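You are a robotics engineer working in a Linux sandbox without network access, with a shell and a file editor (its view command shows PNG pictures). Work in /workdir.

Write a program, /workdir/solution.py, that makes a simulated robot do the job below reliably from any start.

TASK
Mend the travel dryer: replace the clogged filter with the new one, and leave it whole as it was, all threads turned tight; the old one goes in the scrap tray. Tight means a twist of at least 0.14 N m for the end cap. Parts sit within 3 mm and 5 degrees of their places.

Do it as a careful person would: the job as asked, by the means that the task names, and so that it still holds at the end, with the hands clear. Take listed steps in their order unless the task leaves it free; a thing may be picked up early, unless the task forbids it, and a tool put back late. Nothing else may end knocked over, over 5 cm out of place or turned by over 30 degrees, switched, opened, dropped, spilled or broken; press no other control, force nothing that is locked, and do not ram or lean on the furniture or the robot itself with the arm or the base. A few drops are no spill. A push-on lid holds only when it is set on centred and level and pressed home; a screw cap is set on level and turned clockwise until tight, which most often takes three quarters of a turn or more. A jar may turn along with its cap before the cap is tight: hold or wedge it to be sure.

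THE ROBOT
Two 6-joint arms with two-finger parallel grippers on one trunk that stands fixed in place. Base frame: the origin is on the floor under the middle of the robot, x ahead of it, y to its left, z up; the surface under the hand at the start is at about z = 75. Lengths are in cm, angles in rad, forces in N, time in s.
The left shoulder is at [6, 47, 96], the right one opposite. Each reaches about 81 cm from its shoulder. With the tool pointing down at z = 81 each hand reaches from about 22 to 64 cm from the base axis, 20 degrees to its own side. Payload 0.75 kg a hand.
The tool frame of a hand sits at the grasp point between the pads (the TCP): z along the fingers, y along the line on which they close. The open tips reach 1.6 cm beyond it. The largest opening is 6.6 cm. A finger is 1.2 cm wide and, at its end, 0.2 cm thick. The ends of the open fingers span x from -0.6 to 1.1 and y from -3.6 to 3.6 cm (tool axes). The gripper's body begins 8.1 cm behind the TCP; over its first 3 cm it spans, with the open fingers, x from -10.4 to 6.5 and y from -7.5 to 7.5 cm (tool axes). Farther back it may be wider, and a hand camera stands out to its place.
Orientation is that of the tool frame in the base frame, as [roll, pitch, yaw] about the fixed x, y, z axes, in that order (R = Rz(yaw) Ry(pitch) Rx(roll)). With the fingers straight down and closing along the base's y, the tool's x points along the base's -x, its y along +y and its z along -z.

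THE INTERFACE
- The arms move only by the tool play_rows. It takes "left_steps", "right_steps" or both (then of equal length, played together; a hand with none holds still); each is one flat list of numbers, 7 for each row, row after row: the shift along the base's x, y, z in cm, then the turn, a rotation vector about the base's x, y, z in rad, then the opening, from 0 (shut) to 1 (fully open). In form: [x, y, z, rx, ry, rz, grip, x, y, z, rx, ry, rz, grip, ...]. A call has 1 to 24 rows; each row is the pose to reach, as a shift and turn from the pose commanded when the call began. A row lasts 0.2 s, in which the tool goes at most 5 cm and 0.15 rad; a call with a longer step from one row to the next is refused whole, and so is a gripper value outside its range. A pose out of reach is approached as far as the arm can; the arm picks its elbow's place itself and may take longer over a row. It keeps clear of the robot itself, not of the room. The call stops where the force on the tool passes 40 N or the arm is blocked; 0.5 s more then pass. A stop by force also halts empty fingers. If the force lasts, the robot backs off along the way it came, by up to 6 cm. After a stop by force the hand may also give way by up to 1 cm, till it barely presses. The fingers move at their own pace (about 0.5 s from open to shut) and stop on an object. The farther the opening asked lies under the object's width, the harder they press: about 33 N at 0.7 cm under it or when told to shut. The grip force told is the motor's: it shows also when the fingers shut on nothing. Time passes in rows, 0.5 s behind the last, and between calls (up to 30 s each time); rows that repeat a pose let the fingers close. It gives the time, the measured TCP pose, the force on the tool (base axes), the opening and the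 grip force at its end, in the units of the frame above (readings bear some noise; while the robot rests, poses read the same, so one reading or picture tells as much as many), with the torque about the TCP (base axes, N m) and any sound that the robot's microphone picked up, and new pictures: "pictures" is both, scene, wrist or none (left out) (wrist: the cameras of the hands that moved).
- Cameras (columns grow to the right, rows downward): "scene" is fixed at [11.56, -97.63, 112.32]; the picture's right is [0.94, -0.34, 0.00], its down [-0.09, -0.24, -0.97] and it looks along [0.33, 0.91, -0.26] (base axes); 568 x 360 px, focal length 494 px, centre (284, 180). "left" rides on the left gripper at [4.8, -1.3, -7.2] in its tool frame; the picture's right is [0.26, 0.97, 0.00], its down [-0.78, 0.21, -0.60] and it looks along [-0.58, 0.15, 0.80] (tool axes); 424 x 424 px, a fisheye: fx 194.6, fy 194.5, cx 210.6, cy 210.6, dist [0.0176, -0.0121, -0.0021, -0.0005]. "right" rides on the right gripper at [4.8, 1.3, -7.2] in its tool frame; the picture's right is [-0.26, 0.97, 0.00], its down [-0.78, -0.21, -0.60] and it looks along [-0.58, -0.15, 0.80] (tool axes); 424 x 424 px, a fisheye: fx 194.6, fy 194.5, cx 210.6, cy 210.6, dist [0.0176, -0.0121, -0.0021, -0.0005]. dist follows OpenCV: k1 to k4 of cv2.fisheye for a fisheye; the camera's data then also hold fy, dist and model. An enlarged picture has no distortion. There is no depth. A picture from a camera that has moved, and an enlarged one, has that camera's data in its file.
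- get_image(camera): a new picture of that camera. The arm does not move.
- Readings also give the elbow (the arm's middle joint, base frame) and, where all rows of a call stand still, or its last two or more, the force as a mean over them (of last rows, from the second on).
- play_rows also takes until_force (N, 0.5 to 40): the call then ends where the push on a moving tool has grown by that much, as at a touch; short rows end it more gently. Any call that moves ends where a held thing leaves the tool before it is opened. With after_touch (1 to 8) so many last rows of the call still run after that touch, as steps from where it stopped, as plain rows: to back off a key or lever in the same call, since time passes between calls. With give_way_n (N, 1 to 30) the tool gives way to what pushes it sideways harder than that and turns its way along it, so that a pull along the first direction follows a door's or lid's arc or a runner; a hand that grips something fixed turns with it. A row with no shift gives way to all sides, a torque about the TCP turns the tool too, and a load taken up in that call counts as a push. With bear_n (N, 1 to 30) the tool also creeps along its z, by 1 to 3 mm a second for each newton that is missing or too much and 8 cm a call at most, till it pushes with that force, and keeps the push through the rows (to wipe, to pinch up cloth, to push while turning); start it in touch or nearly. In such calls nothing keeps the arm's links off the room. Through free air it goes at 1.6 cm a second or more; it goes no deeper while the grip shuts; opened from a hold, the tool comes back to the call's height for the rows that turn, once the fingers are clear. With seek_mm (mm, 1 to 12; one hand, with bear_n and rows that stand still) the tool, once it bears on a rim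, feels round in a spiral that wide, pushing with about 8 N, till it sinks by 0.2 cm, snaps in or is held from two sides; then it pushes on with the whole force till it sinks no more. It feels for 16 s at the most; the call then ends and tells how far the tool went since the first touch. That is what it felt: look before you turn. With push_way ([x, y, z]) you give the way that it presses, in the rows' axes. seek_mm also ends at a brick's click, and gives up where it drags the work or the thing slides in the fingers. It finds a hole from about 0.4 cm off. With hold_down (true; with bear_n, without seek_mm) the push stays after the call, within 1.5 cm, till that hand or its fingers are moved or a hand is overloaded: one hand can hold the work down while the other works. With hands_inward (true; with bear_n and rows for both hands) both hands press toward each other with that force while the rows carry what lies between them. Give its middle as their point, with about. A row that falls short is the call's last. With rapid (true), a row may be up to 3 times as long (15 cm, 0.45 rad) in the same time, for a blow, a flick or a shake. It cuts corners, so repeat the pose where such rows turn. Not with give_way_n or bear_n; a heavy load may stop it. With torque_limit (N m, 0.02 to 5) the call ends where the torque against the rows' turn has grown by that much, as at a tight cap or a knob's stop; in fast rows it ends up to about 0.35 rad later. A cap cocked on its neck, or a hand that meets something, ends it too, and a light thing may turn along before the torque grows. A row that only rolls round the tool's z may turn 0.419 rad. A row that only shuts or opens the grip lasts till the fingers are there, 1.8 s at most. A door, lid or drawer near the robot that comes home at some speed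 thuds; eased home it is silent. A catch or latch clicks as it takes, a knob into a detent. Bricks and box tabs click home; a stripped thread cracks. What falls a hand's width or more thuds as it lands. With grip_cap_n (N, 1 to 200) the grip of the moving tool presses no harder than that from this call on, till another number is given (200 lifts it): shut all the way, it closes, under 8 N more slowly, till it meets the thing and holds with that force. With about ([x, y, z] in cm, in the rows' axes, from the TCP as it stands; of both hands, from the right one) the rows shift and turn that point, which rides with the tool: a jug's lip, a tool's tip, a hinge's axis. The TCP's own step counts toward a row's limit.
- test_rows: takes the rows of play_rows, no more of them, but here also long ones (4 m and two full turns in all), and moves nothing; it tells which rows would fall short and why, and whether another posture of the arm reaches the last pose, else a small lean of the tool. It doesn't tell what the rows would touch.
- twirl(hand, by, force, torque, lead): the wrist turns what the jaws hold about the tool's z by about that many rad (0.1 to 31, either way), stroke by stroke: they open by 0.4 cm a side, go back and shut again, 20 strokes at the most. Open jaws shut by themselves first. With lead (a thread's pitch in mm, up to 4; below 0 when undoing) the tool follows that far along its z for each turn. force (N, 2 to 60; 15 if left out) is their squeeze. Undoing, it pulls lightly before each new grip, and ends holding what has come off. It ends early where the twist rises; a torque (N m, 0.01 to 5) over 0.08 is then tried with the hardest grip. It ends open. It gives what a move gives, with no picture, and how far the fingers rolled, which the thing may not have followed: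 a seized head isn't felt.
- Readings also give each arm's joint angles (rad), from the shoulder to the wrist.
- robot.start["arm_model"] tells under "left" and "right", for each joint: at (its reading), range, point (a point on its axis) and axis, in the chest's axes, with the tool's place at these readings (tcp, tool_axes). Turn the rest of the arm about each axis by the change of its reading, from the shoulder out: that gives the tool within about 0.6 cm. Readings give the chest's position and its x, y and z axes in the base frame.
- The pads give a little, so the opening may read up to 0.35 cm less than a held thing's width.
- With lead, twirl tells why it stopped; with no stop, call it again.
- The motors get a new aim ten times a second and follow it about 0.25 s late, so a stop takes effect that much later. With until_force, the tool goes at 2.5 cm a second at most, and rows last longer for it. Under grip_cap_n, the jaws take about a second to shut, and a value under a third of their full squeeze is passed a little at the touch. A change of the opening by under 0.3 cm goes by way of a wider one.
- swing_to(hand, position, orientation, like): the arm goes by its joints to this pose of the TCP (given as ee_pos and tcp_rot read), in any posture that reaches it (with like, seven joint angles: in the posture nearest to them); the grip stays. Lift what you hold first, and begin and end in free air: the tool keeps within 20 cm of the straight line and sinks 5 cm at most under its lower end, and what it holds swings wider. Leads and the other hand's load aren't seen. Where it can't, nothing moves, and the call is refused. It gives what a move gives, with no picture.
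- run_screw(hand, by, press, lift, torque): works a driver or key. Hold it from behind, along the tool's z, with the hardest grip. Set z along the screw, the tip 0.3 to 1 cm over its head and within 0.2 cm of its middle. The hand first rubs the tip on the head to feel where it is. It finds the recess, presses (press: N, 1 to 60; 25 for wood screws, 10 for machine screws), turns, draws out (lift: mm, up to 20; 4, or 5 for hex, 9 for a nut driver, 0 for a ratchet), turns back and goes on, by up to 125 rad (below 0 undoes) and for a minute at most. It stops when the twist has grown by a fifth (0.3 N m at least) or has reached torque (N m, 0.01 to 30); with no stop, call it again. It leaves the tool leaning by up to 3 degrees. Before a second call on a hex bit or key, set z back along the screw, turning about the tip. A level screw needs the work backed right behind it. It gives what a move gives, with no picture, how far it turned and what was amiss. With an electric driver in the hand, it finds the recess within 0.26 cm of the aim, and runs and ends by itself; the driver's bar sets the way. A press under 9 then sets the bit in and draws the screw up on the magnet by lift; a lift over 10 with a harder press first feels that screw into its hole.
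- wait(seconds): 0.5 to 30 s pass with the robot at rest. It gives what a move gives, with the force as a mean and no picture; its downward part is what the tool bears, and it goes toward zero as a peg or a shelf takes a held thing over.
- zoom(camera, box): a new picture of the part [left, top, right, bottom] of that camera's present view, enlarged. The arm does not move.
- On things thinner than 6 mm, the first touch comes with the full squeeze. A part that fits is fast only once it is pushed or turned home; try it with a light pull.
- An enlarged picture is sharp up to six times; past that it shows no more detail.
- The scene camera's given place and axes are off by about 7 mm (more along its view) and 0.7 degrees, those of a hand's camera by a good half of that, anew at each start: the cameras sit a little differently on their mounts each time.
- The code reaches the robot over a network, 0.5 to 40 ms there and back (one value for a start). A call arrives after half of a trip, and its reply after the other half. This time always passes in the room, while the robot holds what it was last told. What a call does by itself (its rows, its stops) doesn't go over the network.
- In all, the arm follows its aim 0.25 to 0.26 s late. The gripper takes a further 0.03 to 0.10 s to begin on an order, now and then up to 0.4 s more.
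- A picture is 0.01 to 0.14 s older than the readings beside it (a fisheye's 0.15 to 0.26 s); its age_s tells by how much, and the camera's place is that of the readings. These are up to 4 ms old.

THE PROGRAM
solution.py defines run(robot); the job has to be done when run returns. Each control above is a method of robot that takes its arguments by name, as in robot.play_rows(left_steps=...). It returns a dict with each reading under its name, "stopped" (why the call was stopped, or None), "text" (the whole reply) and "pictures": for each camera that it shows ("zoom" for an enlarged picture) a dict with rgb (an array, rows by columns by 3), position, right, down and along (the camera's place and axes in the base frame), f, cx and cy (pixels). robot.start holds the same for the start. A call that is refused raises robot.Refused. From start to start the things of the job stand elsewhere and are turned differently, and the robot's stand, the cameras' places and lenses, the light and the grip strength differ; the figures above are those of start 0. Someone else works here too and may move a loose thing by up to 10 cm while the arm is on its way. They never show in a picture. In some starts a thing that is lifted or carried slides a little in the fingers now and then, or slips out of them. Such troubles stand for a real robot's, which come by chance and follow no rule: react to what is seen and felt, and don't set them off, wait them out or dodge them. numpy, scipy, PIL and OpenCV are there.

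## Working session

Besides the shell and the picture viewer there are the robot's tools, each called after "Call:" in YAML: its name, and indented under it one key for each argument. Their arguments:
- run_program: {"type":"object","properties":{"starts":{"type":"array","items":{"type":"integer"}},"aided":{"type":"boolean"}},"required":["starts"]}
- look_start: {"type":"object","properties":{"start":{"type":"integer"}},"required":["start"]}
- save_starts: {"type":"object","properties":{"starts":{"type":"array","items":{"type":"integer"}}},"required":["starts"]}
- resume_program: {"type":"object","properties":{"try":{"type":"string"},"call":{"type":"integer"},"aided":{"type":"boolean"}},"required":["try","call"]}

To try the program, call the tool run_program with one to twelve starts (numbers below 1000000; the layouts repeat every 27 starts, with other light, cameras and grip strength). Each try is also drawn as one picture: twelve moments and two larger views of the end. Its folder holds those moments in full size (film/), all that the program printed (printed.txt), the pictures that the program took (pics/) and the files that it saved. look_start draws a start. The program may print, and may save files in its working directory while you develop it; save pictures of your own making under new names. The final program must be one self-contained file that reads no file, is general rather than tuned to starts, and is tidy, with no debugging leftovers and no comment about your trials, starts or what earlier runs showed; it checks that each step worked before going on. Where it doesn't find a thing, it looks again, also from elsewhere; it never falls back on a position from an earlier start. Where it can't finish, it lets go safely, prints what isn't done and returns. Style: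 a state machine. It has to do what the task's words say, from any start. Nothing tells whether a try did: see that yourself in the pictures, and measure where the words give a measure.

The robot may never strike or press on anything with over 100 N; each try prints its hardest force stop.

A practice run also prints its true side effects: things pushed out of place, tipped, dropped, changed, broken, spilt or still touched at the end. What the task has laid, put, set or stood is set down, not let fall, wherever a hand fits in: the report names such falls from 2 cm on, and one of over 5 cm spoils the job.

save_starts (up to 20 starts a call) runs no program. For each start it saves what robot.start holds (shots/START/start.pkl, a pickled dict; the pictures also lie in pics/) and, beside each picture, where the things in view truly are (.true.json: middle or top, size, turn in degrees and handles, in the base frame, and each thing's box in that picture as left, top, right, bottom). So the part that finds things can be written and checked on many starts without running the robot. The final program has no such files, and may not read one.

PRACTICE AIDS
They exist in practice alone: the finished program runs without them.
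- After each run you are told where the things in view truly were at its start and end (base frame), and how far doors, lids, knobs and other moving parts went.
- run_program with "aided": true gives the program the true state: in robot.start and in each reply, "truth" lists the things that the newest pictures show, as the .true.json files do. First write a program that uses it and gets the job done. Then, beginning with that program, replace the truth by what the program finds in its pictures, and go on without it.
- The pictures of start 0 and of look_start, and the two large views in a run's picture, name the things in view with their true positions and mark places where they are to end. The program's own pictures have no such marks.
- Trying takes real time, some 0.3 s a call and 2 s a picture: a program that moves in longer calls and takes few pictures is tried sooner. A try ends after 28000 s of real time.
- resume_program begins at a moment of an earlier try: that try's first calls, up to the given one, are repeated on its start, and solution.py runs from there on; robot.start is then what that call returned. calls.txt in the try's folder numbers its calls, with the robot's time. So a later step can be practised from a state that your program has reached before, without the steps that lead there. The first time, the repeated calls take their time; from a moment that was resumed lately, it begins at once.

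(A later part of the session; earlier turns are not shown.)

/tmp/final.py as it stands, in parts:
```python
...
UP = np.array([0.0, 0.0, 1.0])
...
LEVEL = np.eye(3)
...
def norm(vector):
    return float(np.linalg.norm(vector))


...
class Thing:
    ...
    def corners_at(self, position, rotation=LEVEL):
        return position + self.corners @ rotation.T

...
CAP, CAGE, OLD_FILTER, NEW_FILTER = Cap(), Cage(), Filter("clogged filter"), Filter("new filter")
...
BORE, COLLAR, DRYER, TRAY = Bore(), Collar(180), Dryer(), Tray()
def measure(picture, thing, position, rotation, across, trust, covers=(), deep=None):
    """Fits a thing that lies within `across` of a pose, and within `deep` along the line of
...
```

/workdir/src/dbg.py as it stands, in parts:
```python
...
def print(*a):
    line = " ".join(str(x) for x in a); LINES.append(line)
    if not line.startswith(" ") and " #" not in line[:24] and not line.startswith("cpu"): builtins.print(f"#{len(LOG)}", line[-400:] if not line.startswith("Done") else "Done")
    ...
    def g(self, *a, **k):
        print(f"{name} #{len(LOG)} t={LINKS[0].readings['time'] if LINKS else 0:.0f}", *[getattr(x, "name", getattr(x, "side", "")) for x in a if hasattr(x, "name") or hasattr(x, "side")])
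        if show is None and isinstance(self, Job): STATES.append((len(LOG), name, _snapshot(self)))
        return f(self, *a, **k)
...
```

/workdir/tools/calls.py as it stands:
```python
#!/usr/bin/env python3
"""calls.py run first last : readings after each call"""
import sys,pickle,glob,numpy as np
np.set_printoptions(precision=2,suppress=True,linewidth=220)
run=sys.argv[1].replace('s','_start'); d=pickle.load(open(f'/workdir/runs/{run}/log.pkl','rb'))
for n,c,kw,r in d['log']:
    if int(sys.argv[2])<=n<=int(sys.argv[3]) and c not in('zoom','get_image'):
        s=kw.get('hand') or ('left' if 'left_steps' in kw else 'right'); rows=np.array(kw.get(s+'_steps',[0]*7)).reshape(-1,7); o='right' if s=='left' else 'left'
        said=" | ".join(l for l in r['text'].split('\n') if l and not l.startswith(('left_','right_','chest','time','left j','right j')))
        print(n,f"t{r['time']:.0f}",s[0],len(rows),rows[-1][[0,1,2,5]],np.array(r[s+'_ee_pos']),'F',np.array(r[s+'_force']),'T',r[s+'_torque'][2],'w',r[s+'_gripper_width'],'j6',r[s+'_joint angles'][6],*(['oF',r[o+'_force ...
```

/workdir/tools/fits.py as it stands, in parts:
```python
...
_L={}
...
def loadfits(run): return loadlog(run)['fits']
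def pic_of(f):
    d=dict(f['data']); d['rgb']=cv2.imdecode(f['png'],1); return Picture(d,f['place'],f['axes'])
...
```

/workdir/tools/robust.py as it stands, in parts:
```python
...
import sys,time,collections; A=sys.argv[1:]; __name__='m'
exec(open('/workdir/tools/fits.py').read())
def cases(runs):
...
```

```bash
cd /workdir && sed -n 262,270p runs/036_start798044/calls.txt | cut -c1-160; cp solution.py /tmp/sol_036.py; cat > solution.py <<'E'
def said(reply):
    return " | ".join(l for l in reply["text"].split("\n") if l and not l.startswith(("left_", "right_", "chest", "time", "left joints", "right joints","truth")))[:150]
def cap(robot):
    r = robot.get_image(camera="scene")
    return [(t["name"][:8], t["centre"][2], round(t["yaw"],1)) for t in r["truth"] if t["name"] in ("end cap", "cordless travel dryer") and "centre" in t]
def run(robot):
    print(cap(robot))
    for i in range(16):
        step = 0.015 if i < 6 else 0.04
        r = robot.play_rows(left_steps=[0,0,0,0,0,-step,0]*2, **({"grip_cap_n": 200} if i == 10 else {}))
        print(i, r["left_torque"][2], r["left_joint angles"][6], r["right_torque"][2], said(r), cap(robot) if i % 2 else "")
E
```

```text
262 469.4 s play_rows
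263 470.3 s play_rows
264 471.3 s play_rows
265 472.2 s play_rows
266 473.1 s play_rows
267 474.5 s play_rows
268 476.8 s play_rows
269 478.0 s play_rows
270 478.1 s zoom
```

Call:
resume_program:
  try: "036_start798044"
  call: 266
  aided: true

```text
start 798044: the program ran to its end; ended at 489 s after 25 calls; force stops 3, the hardest at 50 N; side effects: hd body is still touched; picture: runs/037_start798044/film.png
truly, at the start (base frame, cm): cordless travel dryer middle [32.9, 7.0, 83.4], turned -39.0 degrees; new filter middle [30.6, 21.7, 76.5], turned -97.0 degrees; end cap middle [29.9, 9.5, 92.5], turned -39.0 degrees; scrap tray top [30.5, -14.8, 75.4], turned -75.0 degrees; scrap tray middle [30.5, -14.8, 76.4], turned -75.0 degrees; sponge middle [55.0, 30.0, 76.6]; hair dryer plug middle [57.8, 52.5, 79.1], turned -90.0 degrees; spray bottle trigger middle [70.3, 54.5, 97.5], turned to -0.0 degrees (shut 0.0, open 20.0); lilac hairbrush middle [60.6, 21.0, 76.4], turned 3.0 degrees; plastic cup middle [70.5, 30.0, 80.0], turned -90.0 degrees; brush-cleaning rake middle [55.1, 13.0, 75.7], turned 10.0 degrees; old toothbrush middle [56.0, 6.5, 75.8], turned -10.0 degrees; spray bottle middle [74.0, 54.5, 88.5], turned 0.0 degrees; top left table drawer middle [40.6, 33.6, 61.9], slid to 0.0 (shut 0.0, open 34.4)
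truly, at the end (base frame, cm): cordless travel dryer middle [36.3, -7.5, 83.4], turned -11.0 degrees; new filter middle [32.3, 11.9, 76.5], turned -110.0 degrees; mesh cage middle [24.0, 5.3, 75.9], turned -27.0 degrees; end cap middle [32.4, 12.5, 76.7], turned -94.0 degrees; clogged filter middle [32.4, -6.7, 91.9], turned -9.0 degrees; scrap tray top [30.7, -21.5, 75.4], turned -93.0 degrees; old toothbrush middle [56.0, 6.5, 75.8], turned -10.0 degrees; brush-cleaning rake middle [55.1, 13.0, 75.7], turned 10.0 degrees; scrap tray middle [30.7, -21.5, 76.4], turned -93.0 degrees; lilac hairbrush middle [60.6, 21.0, 76.4], turned 3.0 degrees; sponge middle [55.0, 30.0, 76.6]; dryer leaflet middle [71.5, -18.5, 88.3], turned -90.0 degrees; plastic cup middle [70.5, 30.0, 80.0], turned -90.0 degrees
truly, parts that move: spray bottle trigger turns from 0 (shut) to 20 (open) degrees: -0 at the start, -0 to -0 on the way, -0 at the end; top left table drawer slides from 0 (shut) to 344 (open) mm: 0 at the start, 0 to 0 on the way, 0 at the end; centre table drawer slides from 0 (shut) to 344 (open) mm: 0 at the start, 0 to 0 on the way, 0 at the end
[('cordless', 83.4, -11.0), ('end cap', 76.7, -94.0)]
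0 0.12 -1.503 0.03 stops so far: 3, the hardest at 50 N 
1 0.11 -1.515 0.03 stops so far: 3, the hardest at 50 N [('cordless', 83.4, -11.0), ('end cap', 76.7, -94.0)]
2 0.1 -1.527 -0.03 stops so far: 3, the hardest at 50 N 
3 0.04 -1.546 -0.04 stops so far: 3, the hardest at 50 N [('cordless', 83.4, -11.0), ('end cap', 76.7, -94.0)]
4 0.08 -1.559 0.05 stops so far: 3, the hardest at 50 N 
5 0.1 -1.573 -0.03 stops so far: 3, the hardest at 50 N [('cordless', 83.4, -11.0), ('end cap', 76.7, -94.0)]
6 0.09 -1.609 0.01 stops so far: 3, the hardest at 50 N 
7 0.06 -1.648 -0.01 stops so far: 3, the hardest at 50 N [('cordless', 83.4, -11.0), ('end cap', 76.7, -94.0)]
8 0.07 -1.682 0.01 stops so far: 3, the hardest at 50 N 
9 0.06 -1.723 -0.02 stops so far: 3, the hardest at 50 N [('cordless', 83.4, -11.0), ('end cap', 76.7, -94.0)]
10 0.09 -1.761 -0.01 stops so far: 3, the hardest at 50 N 
11 0.1 -1.803 0.01 stops so far: 3, the hardest at 50 N [('cordless', 83.4, -11.0), ('end cap', 76.7, -94.0)]
12 0.15 -1.838 -0.02 stops so far: 3, the hardest at 50 N 
13 0.12 -1.881 -0.02 stops so far: 3, the hardest at 50 N [('cordless', 83.4, -11.0), ('end cap', 76.7, -94.0)]
14 0.11 -1.916 -0.02 stops so far: 3, the hardest at 50 N 
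15 0.09 -1.957 0.04 stops so far: 3, the hardest at 50 N [('cordless', 83.4, -11.0), ('end cap', 76.7, -94.0)]
```

View /workdir/runs/037_start798044/film.png

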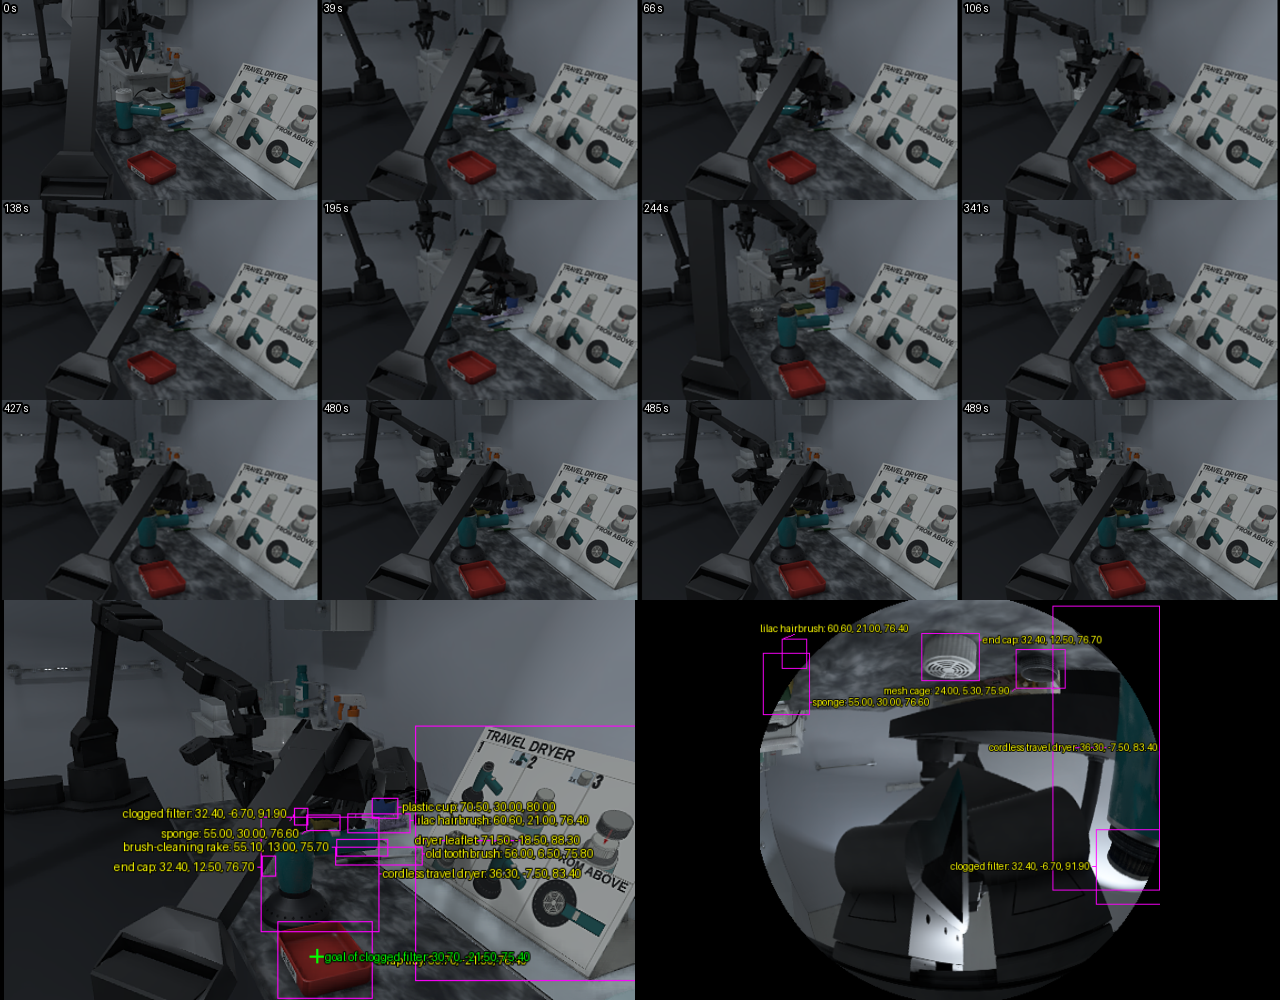

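```bash
cd /workdir && ls runs/037_start798044 runs/037_start798044/film; head -5 runs/037_start798044/calls.txt; grep -v "^ " runs/036_start798044/debug.txt | head -40 | tr '\n' ';'; grep "see new filter" runs/036_start798044/debug.txt | head -8
```

```text
runs/037_start798044:
calls.txt
film
film.png
pics
printed.txt
solution.py

runs/037_start798044/film:
00_0s.png
01_39s.png
02_66s.png
03_106s.png
04_138s.png
05_195s.png
06_244s.png
07_341s.png
08_427s.png
09_480s.png
10_485s.png
11_489s.png
1 2.6 s play_rows
2 2.7 s zoom
3 2.7 s get_image
4 4.7 s play_rows
5 4.7 s zoom
prepare #0 t=0;take_stock #10 t=11;find_dryer #10 t=11;find_part #13 t=14 left new filter;topmost #16 t=20;unscrew_cap #19 t=24;hold #19 t=24;take_cap #31 t=52;take_cap #43 t=82;take_cap #57 t=115;park #71 t=141;remove_cage #79 t=156;hold #79 t=156;park #93 t=175;remove_old_filter #101 t=189;release #102 t=193;find_tray #106 t=202;scrap_old_filter #125 t=229;insert_new_filter #138 t=252;hold #138 t=252;topmost #148 t=274;put_on_dryer #162 t=293;hold #162 t=293;put_cage_back #181 t=319;put_on_dryer #192 t=335;hold #192 t=335;put_cap_back #205 t=354;put_on_dryer #218 t=373;hold #218 t=373;tighten_cap #230 t=392;hold #230 t=392;take_cap #235 t=408;take_cap #249 t=443;finish #270 t=478;release #271 t=481;Done: take out the clogged filter; put it in the scrap tray; put in the new filter and the mesh cage, and turn the end cap tight; take the hands clear;cpu 70 calls 275;  #16 see new filter: [30.23 25.39 76.5 ] d=[ 0.15 -0.42 -1.5 ] tilt=[ 0.9 -5.1] share=0.73 
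  #156 see new filter: [31.03 22.2  77.81] d=[ 0.13 -0.02 -0.19] tilt=[2.  1.5] share=0.84 
  #158 see new filter: [31.39 22.47 77.74] d=[ 0.13  0.1  -0.03] tilt=[0.1 0. ] share=0.85 
  #160 see new filter: [31.41 22.45 77.71] d=[ 0.01 -0.03 -0.03] tilt=[0.1 0.2] share=0.81 
  #165 see new filter: [31.09 10.53 97.31] d=[0.02 0.02 0.03] tilt=[0.4 0.1] share=0.77 
  #167 see new filter: [30.86 10.62 95.72] d=[ 0.   -0.   -0.01] tilt=[-0.2  0.2] share=0.87 
  #169 see new filter: [30.85 10.7  95.12] d=[-0. -0.  0.] tilt=[-0.2 -0.1] share=0.88 
  #171 see new filter: [31.02 10.61 94.9 ] d=[ 0.  0. -0.] tilt=[ 0.1 -0. ] share=0.84 
```

```bash
cd /workdir && paste <(cut -c1-28 runs/036_start798044/calls.txt) <(cut -c1-100 runs/037_start798044/calls.txt) | awk '{d=$6-$2; if (d-p>0.15||p-d>0.15|| NF>8) print; p=d}' | head -30; python3 tools/calls.py 036s798044 104 130 | cut -c1-200; ls runs/037_start798044/pics | head -3; ls runs/037_start798044/pics | wc -l
```

```text
42 80.0 s play_rows	42 79.4 s play_rows
51 95.0 s play_rows	51 94.0 s play_rows
86 166.1 s play_rows	86 165.1 s play_rows
98 183.4 s play_rows	98 182.6 s play_rows
123 225.9 s play_rows	123 224.9 s play_rows
124 229.1 s play_rows	124 226.0 s play_rows
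126 233.2 s play_rows	126 229.9 s play_rows
129 237.1 s play_rows	129 233.4 s play_rows
161 291.5 s play_rows	161 288.3 s play_rows
163 295.7 s play_rows	163 292.3 s play_rows
191 333.5 s play_rows	191 330.7 s play_rows
192 335.2 s play_rows	192 332.7 s play_rows
213 367.3 s play_rows	213 363.7 s play_rows
231 397.6 s play_rows	231 391.9 s play_rows
233 404.7 s play_rows	233 401.9 s play_rows
234 406.1 s play_rows	234 403.0 s play_rows
236 412.4 s play_rows	236 409.1 s play_rows
243 420.6 s play_rows	243 418.9 s play_rows
244 426.6 s play_rows	244 422.9 s play_rows
245 431.0 s play_rows	245 426.9 s play_rows
259 456.9 s play_rows	259 454.6 s play_rows
260 462.5 s play_rows	260 461.7 s play_rows
261 468.1 s play_rows	261 465.7 s play_rows
262 469.4 s play_rows	262 470.1 s play_rows
267 474.5 s play_rows	267 473.9 s get_image
268 476.8 s play_rows	268 474.8 s play_rows
269 478.0 s play_rows	269 475.7 s play_rows
271 481.0 s play_rows	271 476.7 s play_rows
272 482.3 s play_rows	272 477.6 s play_rows
273 484.3 s play_rows	273 477.7 s get_image
104 t196 r 7 [-0.47 -3.84  5.31  0.  ] [39.4  -1.34 93.22] F [ 8.6  6.4 -2.4] T 0.0 w 6.57 j6 0.644 
105 t198 r 6 [ 2.43 -4.46  2.9   0.  ] [41.9  -5.86 96.18] F [ 0.9  0.3 -1.2] T 0.01 w 6.57 j6 0.663 
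106 t202 r 1 [0 0 0 0] [ 30.13 -31.84 106.48] F [5.4 3.6 3. ] T -0.1 w 6.57 j6 0.522 
107 t204 r 5 [ 3.87  4.84  2.52 -0.  ] [ 33.76 -27.29 108.69] F [-1.3 -1.1 -2.1] T 0.03 w 6.57 j6 0.585 
109 t208 r 15 [-3.21 37.22 -9.31  1.09] [30.69  9.85 98.46] F [ 1.3 -0.6  1.1] T 0.05 w 6.57 j6 -0.056 
113 t214 r 6 [-1.28 -0.6  -2.19 -0.01] [29.3   9.37 96.06] F [4.5 7.7 0.1] T 0.04 w 6.57 j6 -0.035 
115 t216 r 5 [ 0.25 -0.23  0.18  0.  ] [29.52  9.19 96.19] F [ 5.5 10.5  0.8] T 0.02 w 6.57 j6 -0.047 
117 t220 r 9 [ 0.09 -0.03 -2.11 -0.  ] [29.49  8.9  94.65] F [-1.4 -1.9 -0.7] T -0.03 w 6.57 j6 -0.065 
119 t222 r 6 [ 0.15  0.21 -0.57 -0.  ] [29.74  8.9  93.86] F [-2.1 -6.3 -0.6] T 0.04 w 6.57 j6 -0.065 
121 t224 r 5 [-0.03  0.23  0.21  0.  ] [29.78  9.2  94.04] F [-0.2 -2.3 -1. ] T 0.02 w 6.57 j6 -0.063 
123 t226 r 3 [0. 0. 0. 0.] [29.74  9.23 94.05] F [ 0.4 -0.9 -0.2] T 0.04 w 4.05 j6 -0.063 
124 t229 r 13 [0.  0.  3.3 0. ] [29.77  9.4  96.63] F [ 1.1  2.1 -0.8] T -0.03 w 4.05 j6 -0.052 
126 t233 r 11 [  3.32 -23.94  -7.23   0.35] [ 33.14 -14.55  90.92] F [ 1.3  0.4 -1.8] T -0.02 w 4.05 j6 -1.389 
127 t234 r 3 [-0.05  0.01 -1.52  0.  ] [ 32.96 -14.51  89.51] F [1.4 0.5 0.9] T 0.1 w 4.05 j6 -1.393 
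129 t237 r 5 [-1.78 -0.5  -6.06  0.02] [ 31.07 -14.94  83.66] F [ 3.4  2.6 -0.2] T 0.04 w 4.05 j6 -1.67 
310_scene.json
310_scene.png
313_scene.json
18
```

```bash
cd /workdir && cp /tmp/sol_036.py solution.py && cat tools/fits.py | head -40; for d in runs/036_*; do s=${d##*start}; n=$(grep -B2 "^scrap_old_filter" $d/debug.txt | grep -o "#[0-9]* see clogged" | head -1 | tr -dc 0-9); echo -n "036s$s:$n "; done > /tmp/list; python3 tools/fits.py 4 300 $(cat /tmp/list) -r
```

```text
#!/usr/bin/env python3
"""fits.py cols size run:n[.k] ... [-r] [-f]: draws logged fits (call number n, k-th fit of it; default the best); -r raw; -f refit"""
exec(open('/workdir/tools/dev.py').read())
THINGS={t.name:t for t in globals().values() if isinstance(t,Thing)}
_L={}
def loadlog(run):
    if run not in _L: _L[run]=pickle.load(open(sorted(glob.glob(f'/workdir/runs/{run}/log.pkl') or glob.glob(f'/workdir/runs/{run}*/log.pkl'))[0],'rb'))
    return _L[run]
def loadfits(run): return loadlog(run)['fits']
def pic_of(f):
    d=dict(f['data']); d['rgb']=cv2.imdecode(f['png'],1); return Picture(d,f['place'],f['axes'])
def pick(spec):
    run,n=spec.split(':'); run=run.replace('s','_start') if '_' not in run else run
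    near=min((f['n'] for f in loadfits(run)),key=lambda m:abs(m-int(n.split('.')[0])))
    fs=[f for f in loadfits(run) if f['n']==near]
    return fs[int(n.split('.')[1])] if '.' in n else max(fs,key=lambda f:f['fit'][2])
if __name__=='__main__':
    a=sys.argv[1:]; raw='-r' in a; refit='-f' in a; a=[x for x in a if x[0]!='-']
    cols=int(a[0]); size=int(a[1]); ims=[]; lab=[]
    for spec in a[2:]:
        f=pick(spec); p=pic_of(f); th=THINGS[f['thing']]; pos,rot,sh=f['fit']
        if refit:
            r=measure(p,th,*f['args']); pos,rot,sh=r.position,r.rotation,r.share
        e=uncovered(p,th.edges(p,pos,rot),*f['args'][4])
        ims.append(draw(p,[] if raw else [e],size/p.rgb.shape[1])); lab.append(f"{spec} {f['thing']} {sh:.2f} {np.degrees(rot[:2,2]).round(1)}")
    sheet(ims,cols,labels=lab)
```

View /tmp/m.png

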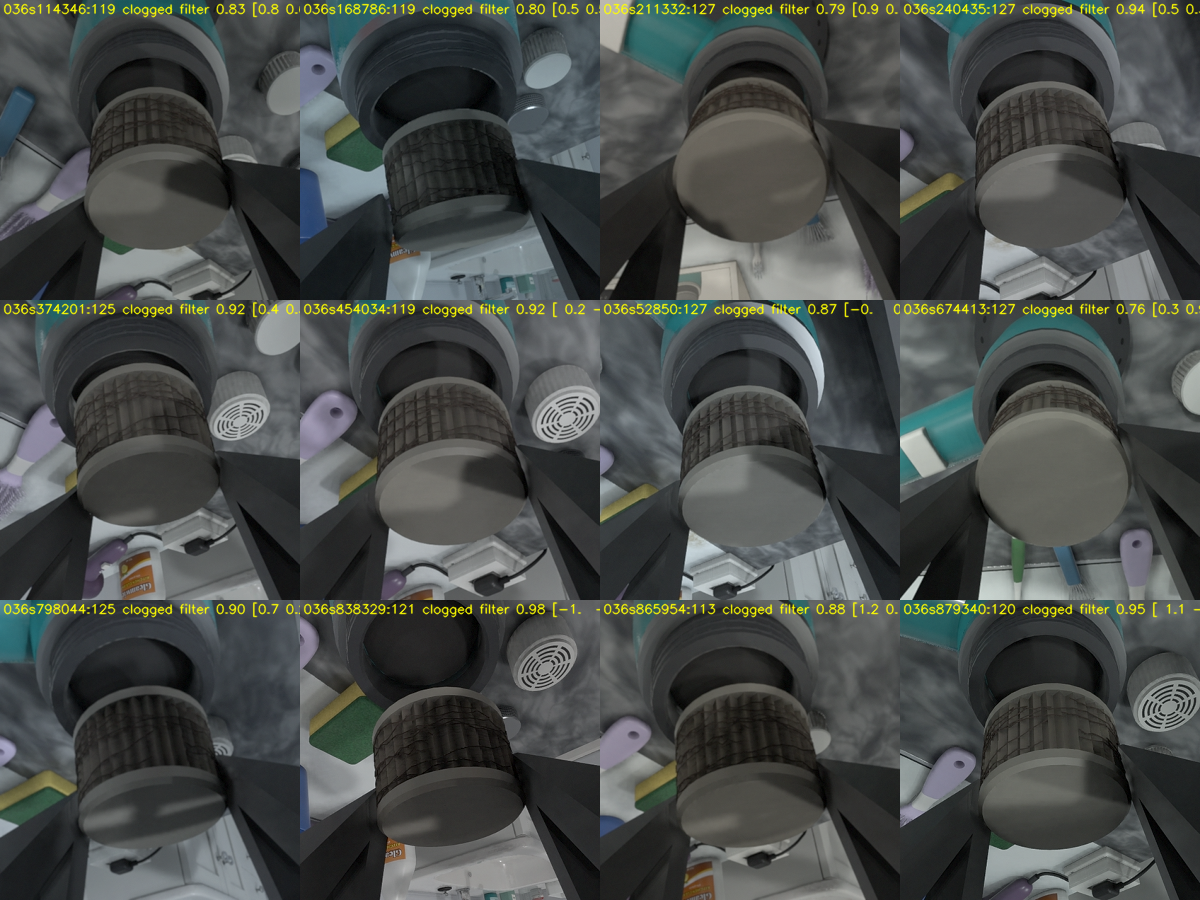

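```bash
cd /workdir && cat > /tmp/foot.py <<'E'
import sys; sys.argv=['x']
src=open('/workdir/tools/fits.py').read().replace("if __name__=='__main__':","if 0:")
exec(src)
for d in sorted(glob.glob('/workdir/runs/03[06]_*')):
    run=d.split('/')[-1]; fs=loadfits(run); _L.clear()
    ks=[i for i,f in enumerate(fs) if f['thing']=='clogged filter']
    if not ks: continue
    k=ks[0]; out=[]
    for f in (fs[k],fs[k-1]):
        p=pic_of(f); a=f['args']
        r=measure(p,OLD_FILTER,a[0],a[1],0.5,(1,1,1,0.15,0.15,1e-4),a[4][:2])
        out.append(f"{f['thing'][:8]} {r.share:.2f} foot {r.shares.get(3,0):.2f} {r.shares.get(4,0):.2f}")
    print(run,' | '.join(out))
E
python3 /tmp/foot.py
```

```text
030_start1015 clogged  0.87 foot 0.97 0.57 | filter i 0.75 foot 0.45 0.47
030_start11116 clogged  0.95 foot 0.97 0.97 | filter i 0.72 foot 0.45 0.50
030_start139 clogged  0.87 foot 0.74 1.00 | filter i 0.64 foot 0.24 0.22
030_start210003 clogged  0.88 foot 0.79 1.00 | filter i 0.67 foot 0.19 0.35
030_start27074 clogged  0.84 foot 0.95 0.77 | filter i 0.70 foot 0.54 0.49
030_start324052 clogged  0.96 foot 0.97 0.95 | filter i 0.71 foot 0.39 0.21
030_start4068 clogged  0.91 foot 0.84 1.00 | filter i 0.67 foot 0.27 0.19
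030_start540054 clogged  0.90 foot 0.78 1.00 | filter i 0.71 foot 0.30 0.35
030_start809974 clogged  0.88 foot 0.68 0.97 | filter i 0.73 foot 0.35 0.43
030_start81103 clogged  0.92 foot 0.89 1.00 | filter i 0.65 foot 0.29 0.45
030_start899994 clogged  0.84 foot 0.58 0.97 | filter i 0.50 foot 0.62 0.17
036_start114346 clogged  0.83 foot 0.56 1.00 | filter i 0.65 foot 0.06 0.26
036_start168786 clogged  0.80 foot 0.97 0.51 | filter i 0.75 foot 0.49 0.49
036_start211332 clogged  0.79 foot 0.17 1.00 | filter i 0.62 foot 0.03 0.00
036_start240435 clogged  0.94 foot 0.89 1.00 | filter i 0.70 foot 0.37 0.26
036_start374201 clogged  0.50 foot 0.63 0.82 | filter i 0.66 foot 0.24 0.32
036_start454034 clogged  0.92 foot 0.81 1.00 | filter i 0.68 foot 0.24 0.30
036_start52850 clogged  0.87 foot 0.75 1.00 | filter i 0.71 foot 0.36 0.31
036_start674413 clogged  0.76 foot 0.23 1.00 | filter i 0.60 foot 0.07 0.10
036_start798044 clogged  0.90 foot 0.71 1.00 | filter i 0.63 foot 0.42 0.21
036_start838329 clogged  0.98 foot 0.97 0.97 | filter i 0.67 foot 0.35 0.35
036_start865954 clogged  0.88 foot 0.76 1.00 | filter i 0.66 foot 0.24 0.45
036_start879340 clogged  0.95 foot 0.87 1.00 | filter i 0.71 foot 0.30 0.38
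```

```bash
cd /workdir && cat > /tmp/foot.py <<'E'
import sys; sys.argv=['x']
src=open('/workdir/tools/fits.py').read().replace("if __name__=='__main__':","if 0:")
exec(src)
for d in sorted(glob.glob('/workdir/runs/03[06]_*')+glob.glob('/workdir/runs/029_*')):
    run=d.split('/')[-1]; fs=loadfits(run); _L.clear()
    ks=[i for i,f in enumerate(fs) if f['thing']=='clogged filter']
    if not ks: continue
    k=ks[0]; out=[]; f=max([g for g in fs if g['n']==fs[k]['n']],key=lambda g:g['fit'][2]); g=fs[k-1]; neck=g['fit'][0]-1.6*UP; rise=f['fit'][0][2]-g['fit'][0][2]
    for f,at in ((f,neck),(g,neck-rise*UP)):
        p=pic_of(f); a=f['args']
        r=measure(p,BORE,at,LEVEL,0.6,(1,1,1,0.04,0.04,1e-4),list(a[4][:2])+[OLD_FILTER.corners_at(*f['fit'][:2])])
        out.append(f"{r.share:.2f} {(r.position-at).round(1)}")
    print(run,f'rise {rise:.1f}',' | '.join(out))
E
python3 /tmp/foot.py
```

```text
029_start11 rise 2.4 0.87 [-0.2  0.1 -0.2] | 0.41 [-0.5 -0.2  1. ]
029_start17 rise 3.1 0.80 [ 0.1  0.1 -0.4] | 0.29 [-0.2 -0.2  1.1]
029_start21 rise 3.1 0.97 [ 0.2  0.1 -0.5] | 0.32 [-0.6  0.2  0.5]
029_start29 rise 3.0 0.87 [-0.1 -0.1  0.3] | 0.39 [0.1 0.3 0.4]
029_start33 rise 3.6 0.80 [ 0.   0.1 -0.3] | 0.26 [0.3 0.5 0.5]
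029_start34 rise 2.8 0.97 [-0.2 -0.1  0.5] | 0.68 [-0.9  0.   3.8]
029_start35 rise 2.4 0.87 [ 0.3  0.4 -0.4] | 0.34 [ 0.2 -0.5  0.6]
029_start37 rise 2.6 0.97 [ 0.1  0.1 -0.3] | 0.53 [ 0.3 -0.3  0.6]
029_start39 rise 3.3 0.79 [ 0.1 -0.  -0.5] | 0.53 [0.4 0.2 0.2]
029_start40 rise 2.2 0.90 [-0.1  0.  -0.6] | 0.46 [0.5 0.  0. ]
029_start5 rise 2.3 0.87 [-0.1 -0.1 -0.4] | 0.43 [-0.  -0.4  0.6]
029_start53 rise 2.2 0.80 [ 0.1  0.1 -0.5] | 0.48 [0.5 0.2 0.2]
030_start1015 rise 2.6 0.84 [ 0.2  0.1 -0.3] | 0.43 [-0.3  0.   0.9]
030_start11116 rise 2.9 0.81 [ 0.  -0.  -0.3] | 0.32 [0.1 0.5 0.3]
030_start139 rise 3.0 0.87 [-0.1  0.1 -0.2] | 0.45 [ 0.7  0.3 -0.2]
030_start210003 rise 2.7 0.82 [-0.   0.1 -0.6] | 0.44 [ 0.1 -0.1  0.4]
030_start27074 rise 2.4 0.88 [ 0.2  0.2 -0.4] | 0.47 [ 0.3 -0.   0.4]
030_start324052 rise 3.4 0.74 [ 0.1  0.  -0.2] | 0.28 [-0.4 -0.1  1.3]
030_start4068 rise 3.5 0.81 [ 0.1  0.1 -0.6] | 0.42 [ 0.4 -0.1  0.5]
030_start540054 rise 2.6 0.81 [-0.   0.   0.1] | 0.42 [-0.5 -0.2  1.4]
030_start809974 rise 2.6 0.86 [ 0.1  0.1 -0.5] | 0.36 [ 0.1 -0.3  0.9]
030_start81103 rise 2.4 0.88 [ 0.2  0.1 -0.4] | 0.32 [ 0.1  0.4 -0.4]
030_start899994 rise 3.4 0.83 [ 0.  -0.2 -0.3] | 0.37 [-0.5 -0.1  2.5]
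036_start114346 rise 2.7 0.74 [-0.  -0.2  0. ] | 0.34 [-0.7  0.2  0.2]
036_start168786 rise 2.4 0.90 [ 0.5  0.9 -0.3] | 0.49 [-0.1 -0.3  0.8]
036_start211332 rise 3.5 0.80 [0.  0.1 0.5] | 0.23 [-0.2 -0.1  1.4]
036_start240435 rise 2.7 0.97 [ 0.1  0.2 -0.6] | 0.39 [ 0.2 -0.1  0.6]
036_start374201 rise 1.7 0.81 [ 0.1  0.  -0.2] | 0.28 [-0.3  0.1 -0.3]
036_start454034 rise 2.9 0.79 [ 0.1 -0.  -0.4] | 0.30 [-0.6  0.1  0.6]
036_start52850 rise 2.7 0.79 [-0.2  0.   0. ] | 0.39 [-0.5 -0.1  1.3]
036_start674413 rise 3.0 1.00 [-0.2 -0.2  0.4] | 0.35 [-0.3  0.2  1.5]
036_start798044 rise 2.6 0.85 [ 0.1  0.1 -0.5] | 0.47 [ 0.2 -0.1  0.4]
036_start838329 rise 4.3 0.76 [-0.2  0.1 -0.3] | 0.20 [-0.  -0.4  0.3]
036_start865954 rise 2.4 0.76 [ 0.2 -0.  -0.4] | 0.33 [ 0.3 -0.2  0.3]
036_start879340 rise 3.4 0.72 [ 0.  -0.  -0.2] | 0.34 [0.5 0.2 0.5]
```

```bash
cd /workdir && n=$(grep -n "^take_cap" runs/036_start374201/debug.txt | sed -n 3p | cut -d: -f1); sed -n "$((n+5)),$((n+52))p" runs/036_start374201/debug.txt | cut -c1-170 | grep -v "see dryer"; python3 tools/calls.py 036s374201 70 86 | cut -c1-160
```

```text
    #71 t=132 l {'grip_cap_n': 24} p=[35.23  9.01 93.83] F=[-4.5, 4.7, 0.1] T=[-0.1, -0.16, -0.02] w=5.71 gf=19.7 j6=-2.854 
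    #72 t=134 l {'bear_n': 1, 'push_way': [0, 0, 1], 'torque_limit': 0.45} p=[34.94  8.94 94.04] F=[-6.2, 7.2, -7.7] T=[-0.32, 0.05, -0.07] w=5.71 gf=19.6 j6=-2.135 
    #73 t=137 l {'bear_n': 1, 'push_way': [0, 0, 1], 'torque_limit': 0.45} p=[35.15  8.96 94.34] F=[-6.1, 7.1, -1.7] T=[-0.05, 0.16, -0.03] w=5.71 gf=19.9 j6=-1.417 
    #74 t=139 l {'bear_n': 1, 'push_way': [0, 0, 1], 'torque_limit': 0.45} p=[35.47  9.12 94.85] F=[-4.6, 6.5, -3.2] T=[-0.08, -0.01, -0.01] w=5.71 gf=20.1 j6=-0.709 
park #77 t=146
  #81 see end cap: [37.52 27.94 82.62] d=[-0.25 -0.01 -0.4 ] tilt=[-1.   1.3] share=0.15 
  #81 see end cap: [37.89 27.89 81.35] d=[ 0.12 -0.05 -1.67] tilt=[ 4.9 -0.9] share=0.85 
    load True [-0.09  0.02  0.89] [-5.4 -0.3] 5.71
    #83 t=158 l {'bear_n': 4, 'push_way': [0, 0, -1]} p=[37.95 27.76 79.25] F=[1.6, -2.2, 2.7] T=[0.07, 0.08, 0.05] w=5.71 gf=18.8 j6=0.155 
remove_cage #85 t=161
hold #85 t=161
  #89 see mesh cage: [35.56  9.08 93.58] d=[0.14 0.05 0.08] tilt=[-0.5 -0.3] share=0.88 
    lean left [ 1.9 -0.7 -0. ] [35.51  9.05 93.58]
  #91 see mesh cage: [35.55  9.01 93.57] d=[ 0.04 -0.03 -0.01] tilt=[-0.2  0.1] share=0.78 
  #93 see mesh cage: [35.55  9.08 93.58] d=[0.01 0.07 0.02] tilt=[ 0.9 -0.1] share=0.85 
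    #94 t=174 l {'grip_cap_n': 24} p=[35.39  8.97 93.98] F=[6.0, -6.8, 1.5] T=[0.14, 0.06, 0.04] w=4.6 gf=21.7 j6=0.817 
park #95 t=177
  #100 see mesh cage: [28.66 30.64 80.45] d=[ 0.03  0.   -0.29] tilt=[-0.4  0.4] share=0.80 
    load True [-0.18  0.02  0.68] [ 1.  -0.3] 4.6
    #102 t=189 l {'bear_n': 4, 'push_way': [0, 0, -1]} p=[29.04 30.62 77.65] F=[-0.9, 1.0, 3.8] T=[0.05, 0.09, 0.01] w=4.6 gf=21.4 j6=-0.101 
remove_old_filter #104 t=193
release #105 t=196
    #109 t=204 r swing_to p=[ 29.82 -31.99 105.89] F=[-0.2, 1.2, -4.8] T=[0.02, -0.08, -0.09] w=6.58 gf=0.1 j6=0.606 
find_tray #109 t=204
  #111 see scrap tray: [ 41.95 -17.81  75.9 ] d=[-0.43 -0.33  0.5 ] tilt=[ 0.  -0.4] share=0.93 
  #116 see filter in the neck: [35.56  9.78 93.06] d=[ 0.05  0.07 -0.22] tilt=[-0.1 -0.1] share=0.88 
    lean right [ 2.2  3.2 -0. ] [35.55  9.77 93.06]
  #118 see filter in the neck: [35.49  9.81 93.11] d=[-0.06  0.04  0.05] tilt=[-0.2 -0.1] share=0.88 
  #120 see filter in the neck: [35.49  9.87 93.14] d=[0.01 0.06 0.03] tilt=[-0.2 -0.3] share=0.83 
  #122 see filter in the neck: [35.45  9.85 93.1 ] d=[-0.04 -0.02 -0.04] tilt=[-0.  -0.2] share=0.86 
    #123 t=225 r {'grip_cap_n': 24} p=[35.1   9.17 93.53] F=[-2.5, -3.2, 0.4] T=[0.01, -0.06, 0.06] w=4.03 gf=19.9 j6=0.049 
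  #125 see clogged filter: [35.18  9.7  95.15] d=[-0.27 -0.24 -0.42] tilt=[-2.1  2.8] share=0.50 
  #125 see clogged filter: [35.39  9.84 94.81] d=[-0.06 -0.1  -0.75] tilt=[0.4 0.3] share=0.92 
    load True [0.05 0.01 1.35] [-29.5   0. ] 3.96
scrap_old_filter #125 t=228
  #128 see scrap tray: [ 43.19 -16.88  75.41] d=[-0.14 -0.12  0.01] tilt=[ 1.2 -1.8] share=0.68 
  #130 see clogged filter: [ 43.16 -16.97  82.42] d=[-0.01 -0.   -0.01] tilt=[-1.  -0.3] share=0.90 
    load True [0.07 0.   1.35] [-28.8  -0.1] 3.96
    #132 t=244 r {'bear_n': 4, 'push_way': [0, 0, -1]} p=[ 42.79 -16.69  79.59] F=[-4.6, -4.5, 8.1] T=[-0.15, -0.02, 0.02] w=3.96 gf=19.3 j6=1.676 
  #135 see clogged filter: [ 43.35 -16.67  78.43] d=[-0.08 -0.03  0.03] tilt=[1.9 0.3] share=0.79 
  #137 see scrap tray: [ 42.95 -16.92  75.48] d=[-0.44  0.06  0.08] tilt=[1.6 0.4] share=0.74 
insert_new_filter #139 t=254
hold #139 t=254
    #140 t=258 r swing_to p=[34.75 -9.08 95.86] F=[0.3, 1.4, 2.8] T=[-0.03, -0.02, -0.14] w=6.61 gf=0.0 j6=0.935 
71 t132 l 3 [0. 0. 0. 0.] [35.23  9.01 93.83] F [-4.5  4.7  0.1] T -0.02 w 5.71 j6 -2.854 
72 t134 l 9 [0.   0.   0.   0.71] [34.94  8.94 94.04] F [-6.2  7.2 -7.7] T -0.07 w 5.71 j6 -2.135 
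73 t137 l 9 [0.29 0.07 0.   0.71] [35.15  8.96 94.34] F [-6.1  7.1 -1.7] T -0.03 w 5.71 j6 -1.417 
74 t139 l 9 [0.08 0.05 0.   0.71] [35.47  9.12 94.85] F [-4.6  6.5 -3.2] T -0.01 w 5.71 j6 -0.709 
75 t142 l 13 [0.  0.  2.2 0. ] [35.65  8.98 96.96] F [ 0.1  0.  -1.9] T -0.04 w 5.71 j6 -0.709 
76 t145 l 8 [0. 0. 2. 0.] [35.68  8.91 98.78] F [ 0.9 -0.7 -1.9] T -0.05 w 5.71 j6 -0.705 
77 t146 l 5 [0.  0.  0.  1.6] [35.75  9.15 99.41] F [-5.3  8.1 -1.9] T -0.08 w 5.71 j6 0.908 
78 t149 l 9 [ 8.25 18.71  2.59  0.  ] [ 44.07  27.59 101.79] F [-0.5  0.8 -2.1] T 0.06 w 5.73 j6 0.452 
80 t152 l 10 [ -6.04   0.26 -20.17  -0.34] [37.8  27.92 82.24] F [ 3.  -2.9  0.4] T 0.03 w 5.71 j6 0.119 
82 t155 l 6 [ 0.03 -0.02 -1.66  0.  ] [37.61 27.99 80.61] F [-0.8  0.4 -0.9] T 0.03 w 5.71 j6 0.162 
83 t158 l 10 [0. 0. 0. 0.] [37.95 27.76 79.25] F [ 1.6 -2.2  2.7] T 0.05 w 5.71 j6 0.155 
84 t159 l 3 [0. 0. 0. 0.] [37.93 27.76 79.18] F [ 0.8 -1.3  2.7] T 0.0 w 6.6 j6 0.154 
85 t161 l 9 [0.  0.  3.6 0. ] [37.64 27.94 82.17] F [-0.1 -0.9 -0.3] T 0.04 w 6.6 j6 0.162 
86 t164 l 6 [0.   0.   9.83 0.  ] [37.64 28.   91.82] F [-0.3  1.3 -2.5] T -0.05 w 6.6 j6 0.18 
```

```bash
cd /workdir && cat > tools/slides.py <<'E'
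#!/usr/bin/env python3
"""slides.py runs: shifts of held parts found by check_load"""
import sys,glob,re,numpy as np
for run in sys.argv[1:]:
  for f in sorted(glob.glob(f'/workdir/runs/{run}_*/debug.txt')):
    L=open(f).read().split('\n'); out=[]
    for i,l in enumerate(L):
        if l.startswith('    load'):
            ms=[]; j=i-1
            while (m:=re.match(r'  #(\d+) see (.*?): \[.*?\] d=\[(.*?)\] tilt=\[(.*?)\] share=([\d.]+)',L[j])): ms.append(m); j-=1
            if not ms: continue
            ms=[m for m in ms if m[1]==ms[0][1]]
            m=max(ms,key=lambda m:float(m[5])); d=np.array(m[3].split(),float)
            if np.linalg.norm(d)>0.33 or 'False' in l: out.append(f"#{m[1]} {m[2]} d={d.round(1)} tilt={m[4]} {m[5]}")
    if out: print(f.split('/')[-2],'; '.join(out))
E
python3 tools/slides.py 023 024 029 030 036 | cut -c1-300
```

```text
024_start1 #175 mesh cage d=[ 0.   0.  -0.3] tilt= 2.7 -1.2 0.82
024_start2 #156 new filter d=[-0.   0.  -0.4] tilt= 0.1 -0.5 0.73
030_start1015 #90 end cap d=[-0.   0.1 -0.4] tilt=-0.6  0.6 0.89; #179 new filter d=[-0.   0.  -0.5] tilt=-1.4 -1.3 0.65
030_start540054 #75 end cap d=[ 0.1 -0.  -0.8] tilt=1.8 1.4 0.90; #96 mesh cage d=[-0.   0.  -0.3] tilt=0.4 0.7 0.86; #185 mesh cage d=[ 0.1  0.  -0.3] tilt=-0.1 -1.  0.87
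036_start168786 #119 clogged filter d=[0.4 0.8 0. ] tilt=0.5 0.5 0.80
036_start240435 #82 end cap d=[ 0.1 -0.1 -0.5] tilt= 1.7 -0.7 0.88
036_start374201 #81 end cap d=[ 0.1 -0.  -1.7] tilt= 4.9 -0.9 0.85; #125 clogged filter d=[-0.1 -0.1 -0.8] tilt=0.4 0.3 0.92
```

```bash
cd /workdir && for d in $(ls -d runs/*/ | awk -F_ '!s[$1]++'); do echo "$d $(grep -ho "SQUEEZE = [0-9]*\|grip_cap_n=[a-zA-Z0-9.]*" $d/solution.py | sort -u | tr '\n' ' ')"; done | cut -c1-140; for d in runs/036_*; do echo -n "${d##*start}: "; grep -o "grip_cap_n': [0-9]*}.*gf=[0-9.]*" $d/debug.txt | sed "s/grip_cap_n': \([0-9]*\)}.*w=\([0-9.]*\) gf=/\2:/" | head -7 | tr '\n' ' '; echo; done
```

```text
runs/003_start0/ 
runs/004_start0/ 
runs/005_start0/ 
runs/006_start0/ 
runs/007_start1/ 
runs/008_start0/ 
runs/009_start1/ 
runs/010_start3/ 
runs/011_start3/ 
runs/012_start3/ 
runs/013_start3/ 
runs/014_start3/ grip_cap_n=15 
runs/015_start3/ 
runs/016_start2/ 
runs/017_start3/ 
runs/018_start4/ grip_cap_n=200 grip_cap_n=part.squeeze 
runs/019_start4/ grip_cap_n=200 grip_cap_n=part.squeeze 
runs/020_start4/ grip_cap_n=200 grip_cap_n=24 grip_cap_n=part.squeeze 
runs/021_start4/ grip_cap_n=200 grip_cap_n=24 grip_cap_n=part.squeeze 
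runs/022_start4/ grip_cap_n=200 grip_cap_n=part.squeeze 
runs/023_start14/ SQUEEZE = 24 grip_cap_n=200 grip_cap_n=self.SQUEEZE 
runs/024_start0/ SQUEEZE = 24 grip_cap_n=200 grip_cap_n=self.SQUEEZE 
runs/025_start21/ SQUEEZE = 24 grip_cap_n=200 grip_cap_n=self.SQUEEZE 
runs/026_start21/ SQUEEZE = 24 grip_cap_n=200 grip_cap_n=self.SQUEEZE 
runs/027_start21/ SQUEEZE = 24 grip_cap_n=200 grip_cap_n=self.SQUEEZE 
runs/028_start21/ SQUEEZE = 24 grip_cap_n=200 grip_cap_n=self.SQUEEZE 
runs/029_start11/ SQUEEZE = 24 grip_cap_n=200 grip_cap_n=self.SQUEEZE 
runs/030_start1015/ SQUEEZE = 24 grip_cap_n=200 grip_cap_n=self.SQUEEZE 
runs/033_start312/ SQUEEZE = 24 grip_cap_n=200 grip_cap_n=self.SQUEEZE 
runs/034_start0/ SQUEEZE = 24 grip_cap_n=200 grip_cap_n=self.SQUEEZE 
runs/035_start312/ SQUEEZE = 24 grip_cap_n=200 grip_cap_n=self.SQUEEZE 
runs/036_start114346/ SQUEEZE = 24 grip_cap_n=200 grip_cap_n=self.SQUEEZE 
runs/037_start798044/ 
114346: 2.97:31.9 5.75:22.3 5.81:21.6 5.7:22.1 4.63:21.5 4.02:22.0 2.95:32.6 
168786: 2.98:33.1 5.8:20.0 5.73:20.2 5.81:21.6 4.64:19.9 4.01:20.2 2.99:33.0 
211332: 3.0:21.9 5.78:22.1 5.81:21.9 5.78:21.5 4.64:22.4 4.08:22.2 3.01:22.5 
240435: 2.98:19.8 5.73:19.9 5.78:19.2 5.7:19.8 4.63:20.3 4.03:19.6 3.01:19.9 
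374201: 2.99:32.6 5.71:19.8 5.8:19.8 5.71:19.7 4.6:21.7 4.03:19.9 2.96:33.0 
454034: 2.96:33.3 5.75:19.7 5.81:19.7 5.74:22.0 4.65:19.8 4.03:19.7 2.96:33.4 
52850: 2.99:32.7 5.78:19.3 5.81:19.5 5.72:22.7 4.61:21.5 4.09:19.6 2.95:33.5 
674413: 2.95:33.2 5.77:20.0 5.72:19.3 5.81:19.8 4.69:19.7 4.04:22.3 2.96:33.1 
798044: 3.21:31.3 5.78:20.4 5.71:21.6 5.81:20.9 4.72:21.4 4.05:21.1 3.02:30.8 
838329: 2.98:24.0 5.78:24.2 5.76:23.8 5.79:24.0 4.68:23.5 4.06:23.5 3.01:24.0 
865954: 2.96:32.9 5.79:20.0 5.73:19.2 5.79:20.1 4.6:19.6 4.04:21.6 2.97:33.3 
879340: 2.95:32.0 5.82:21.4 5.72:22.3 5.8:21.4 4.65:21.1 4.01:22.2 2.94:31.8 
```

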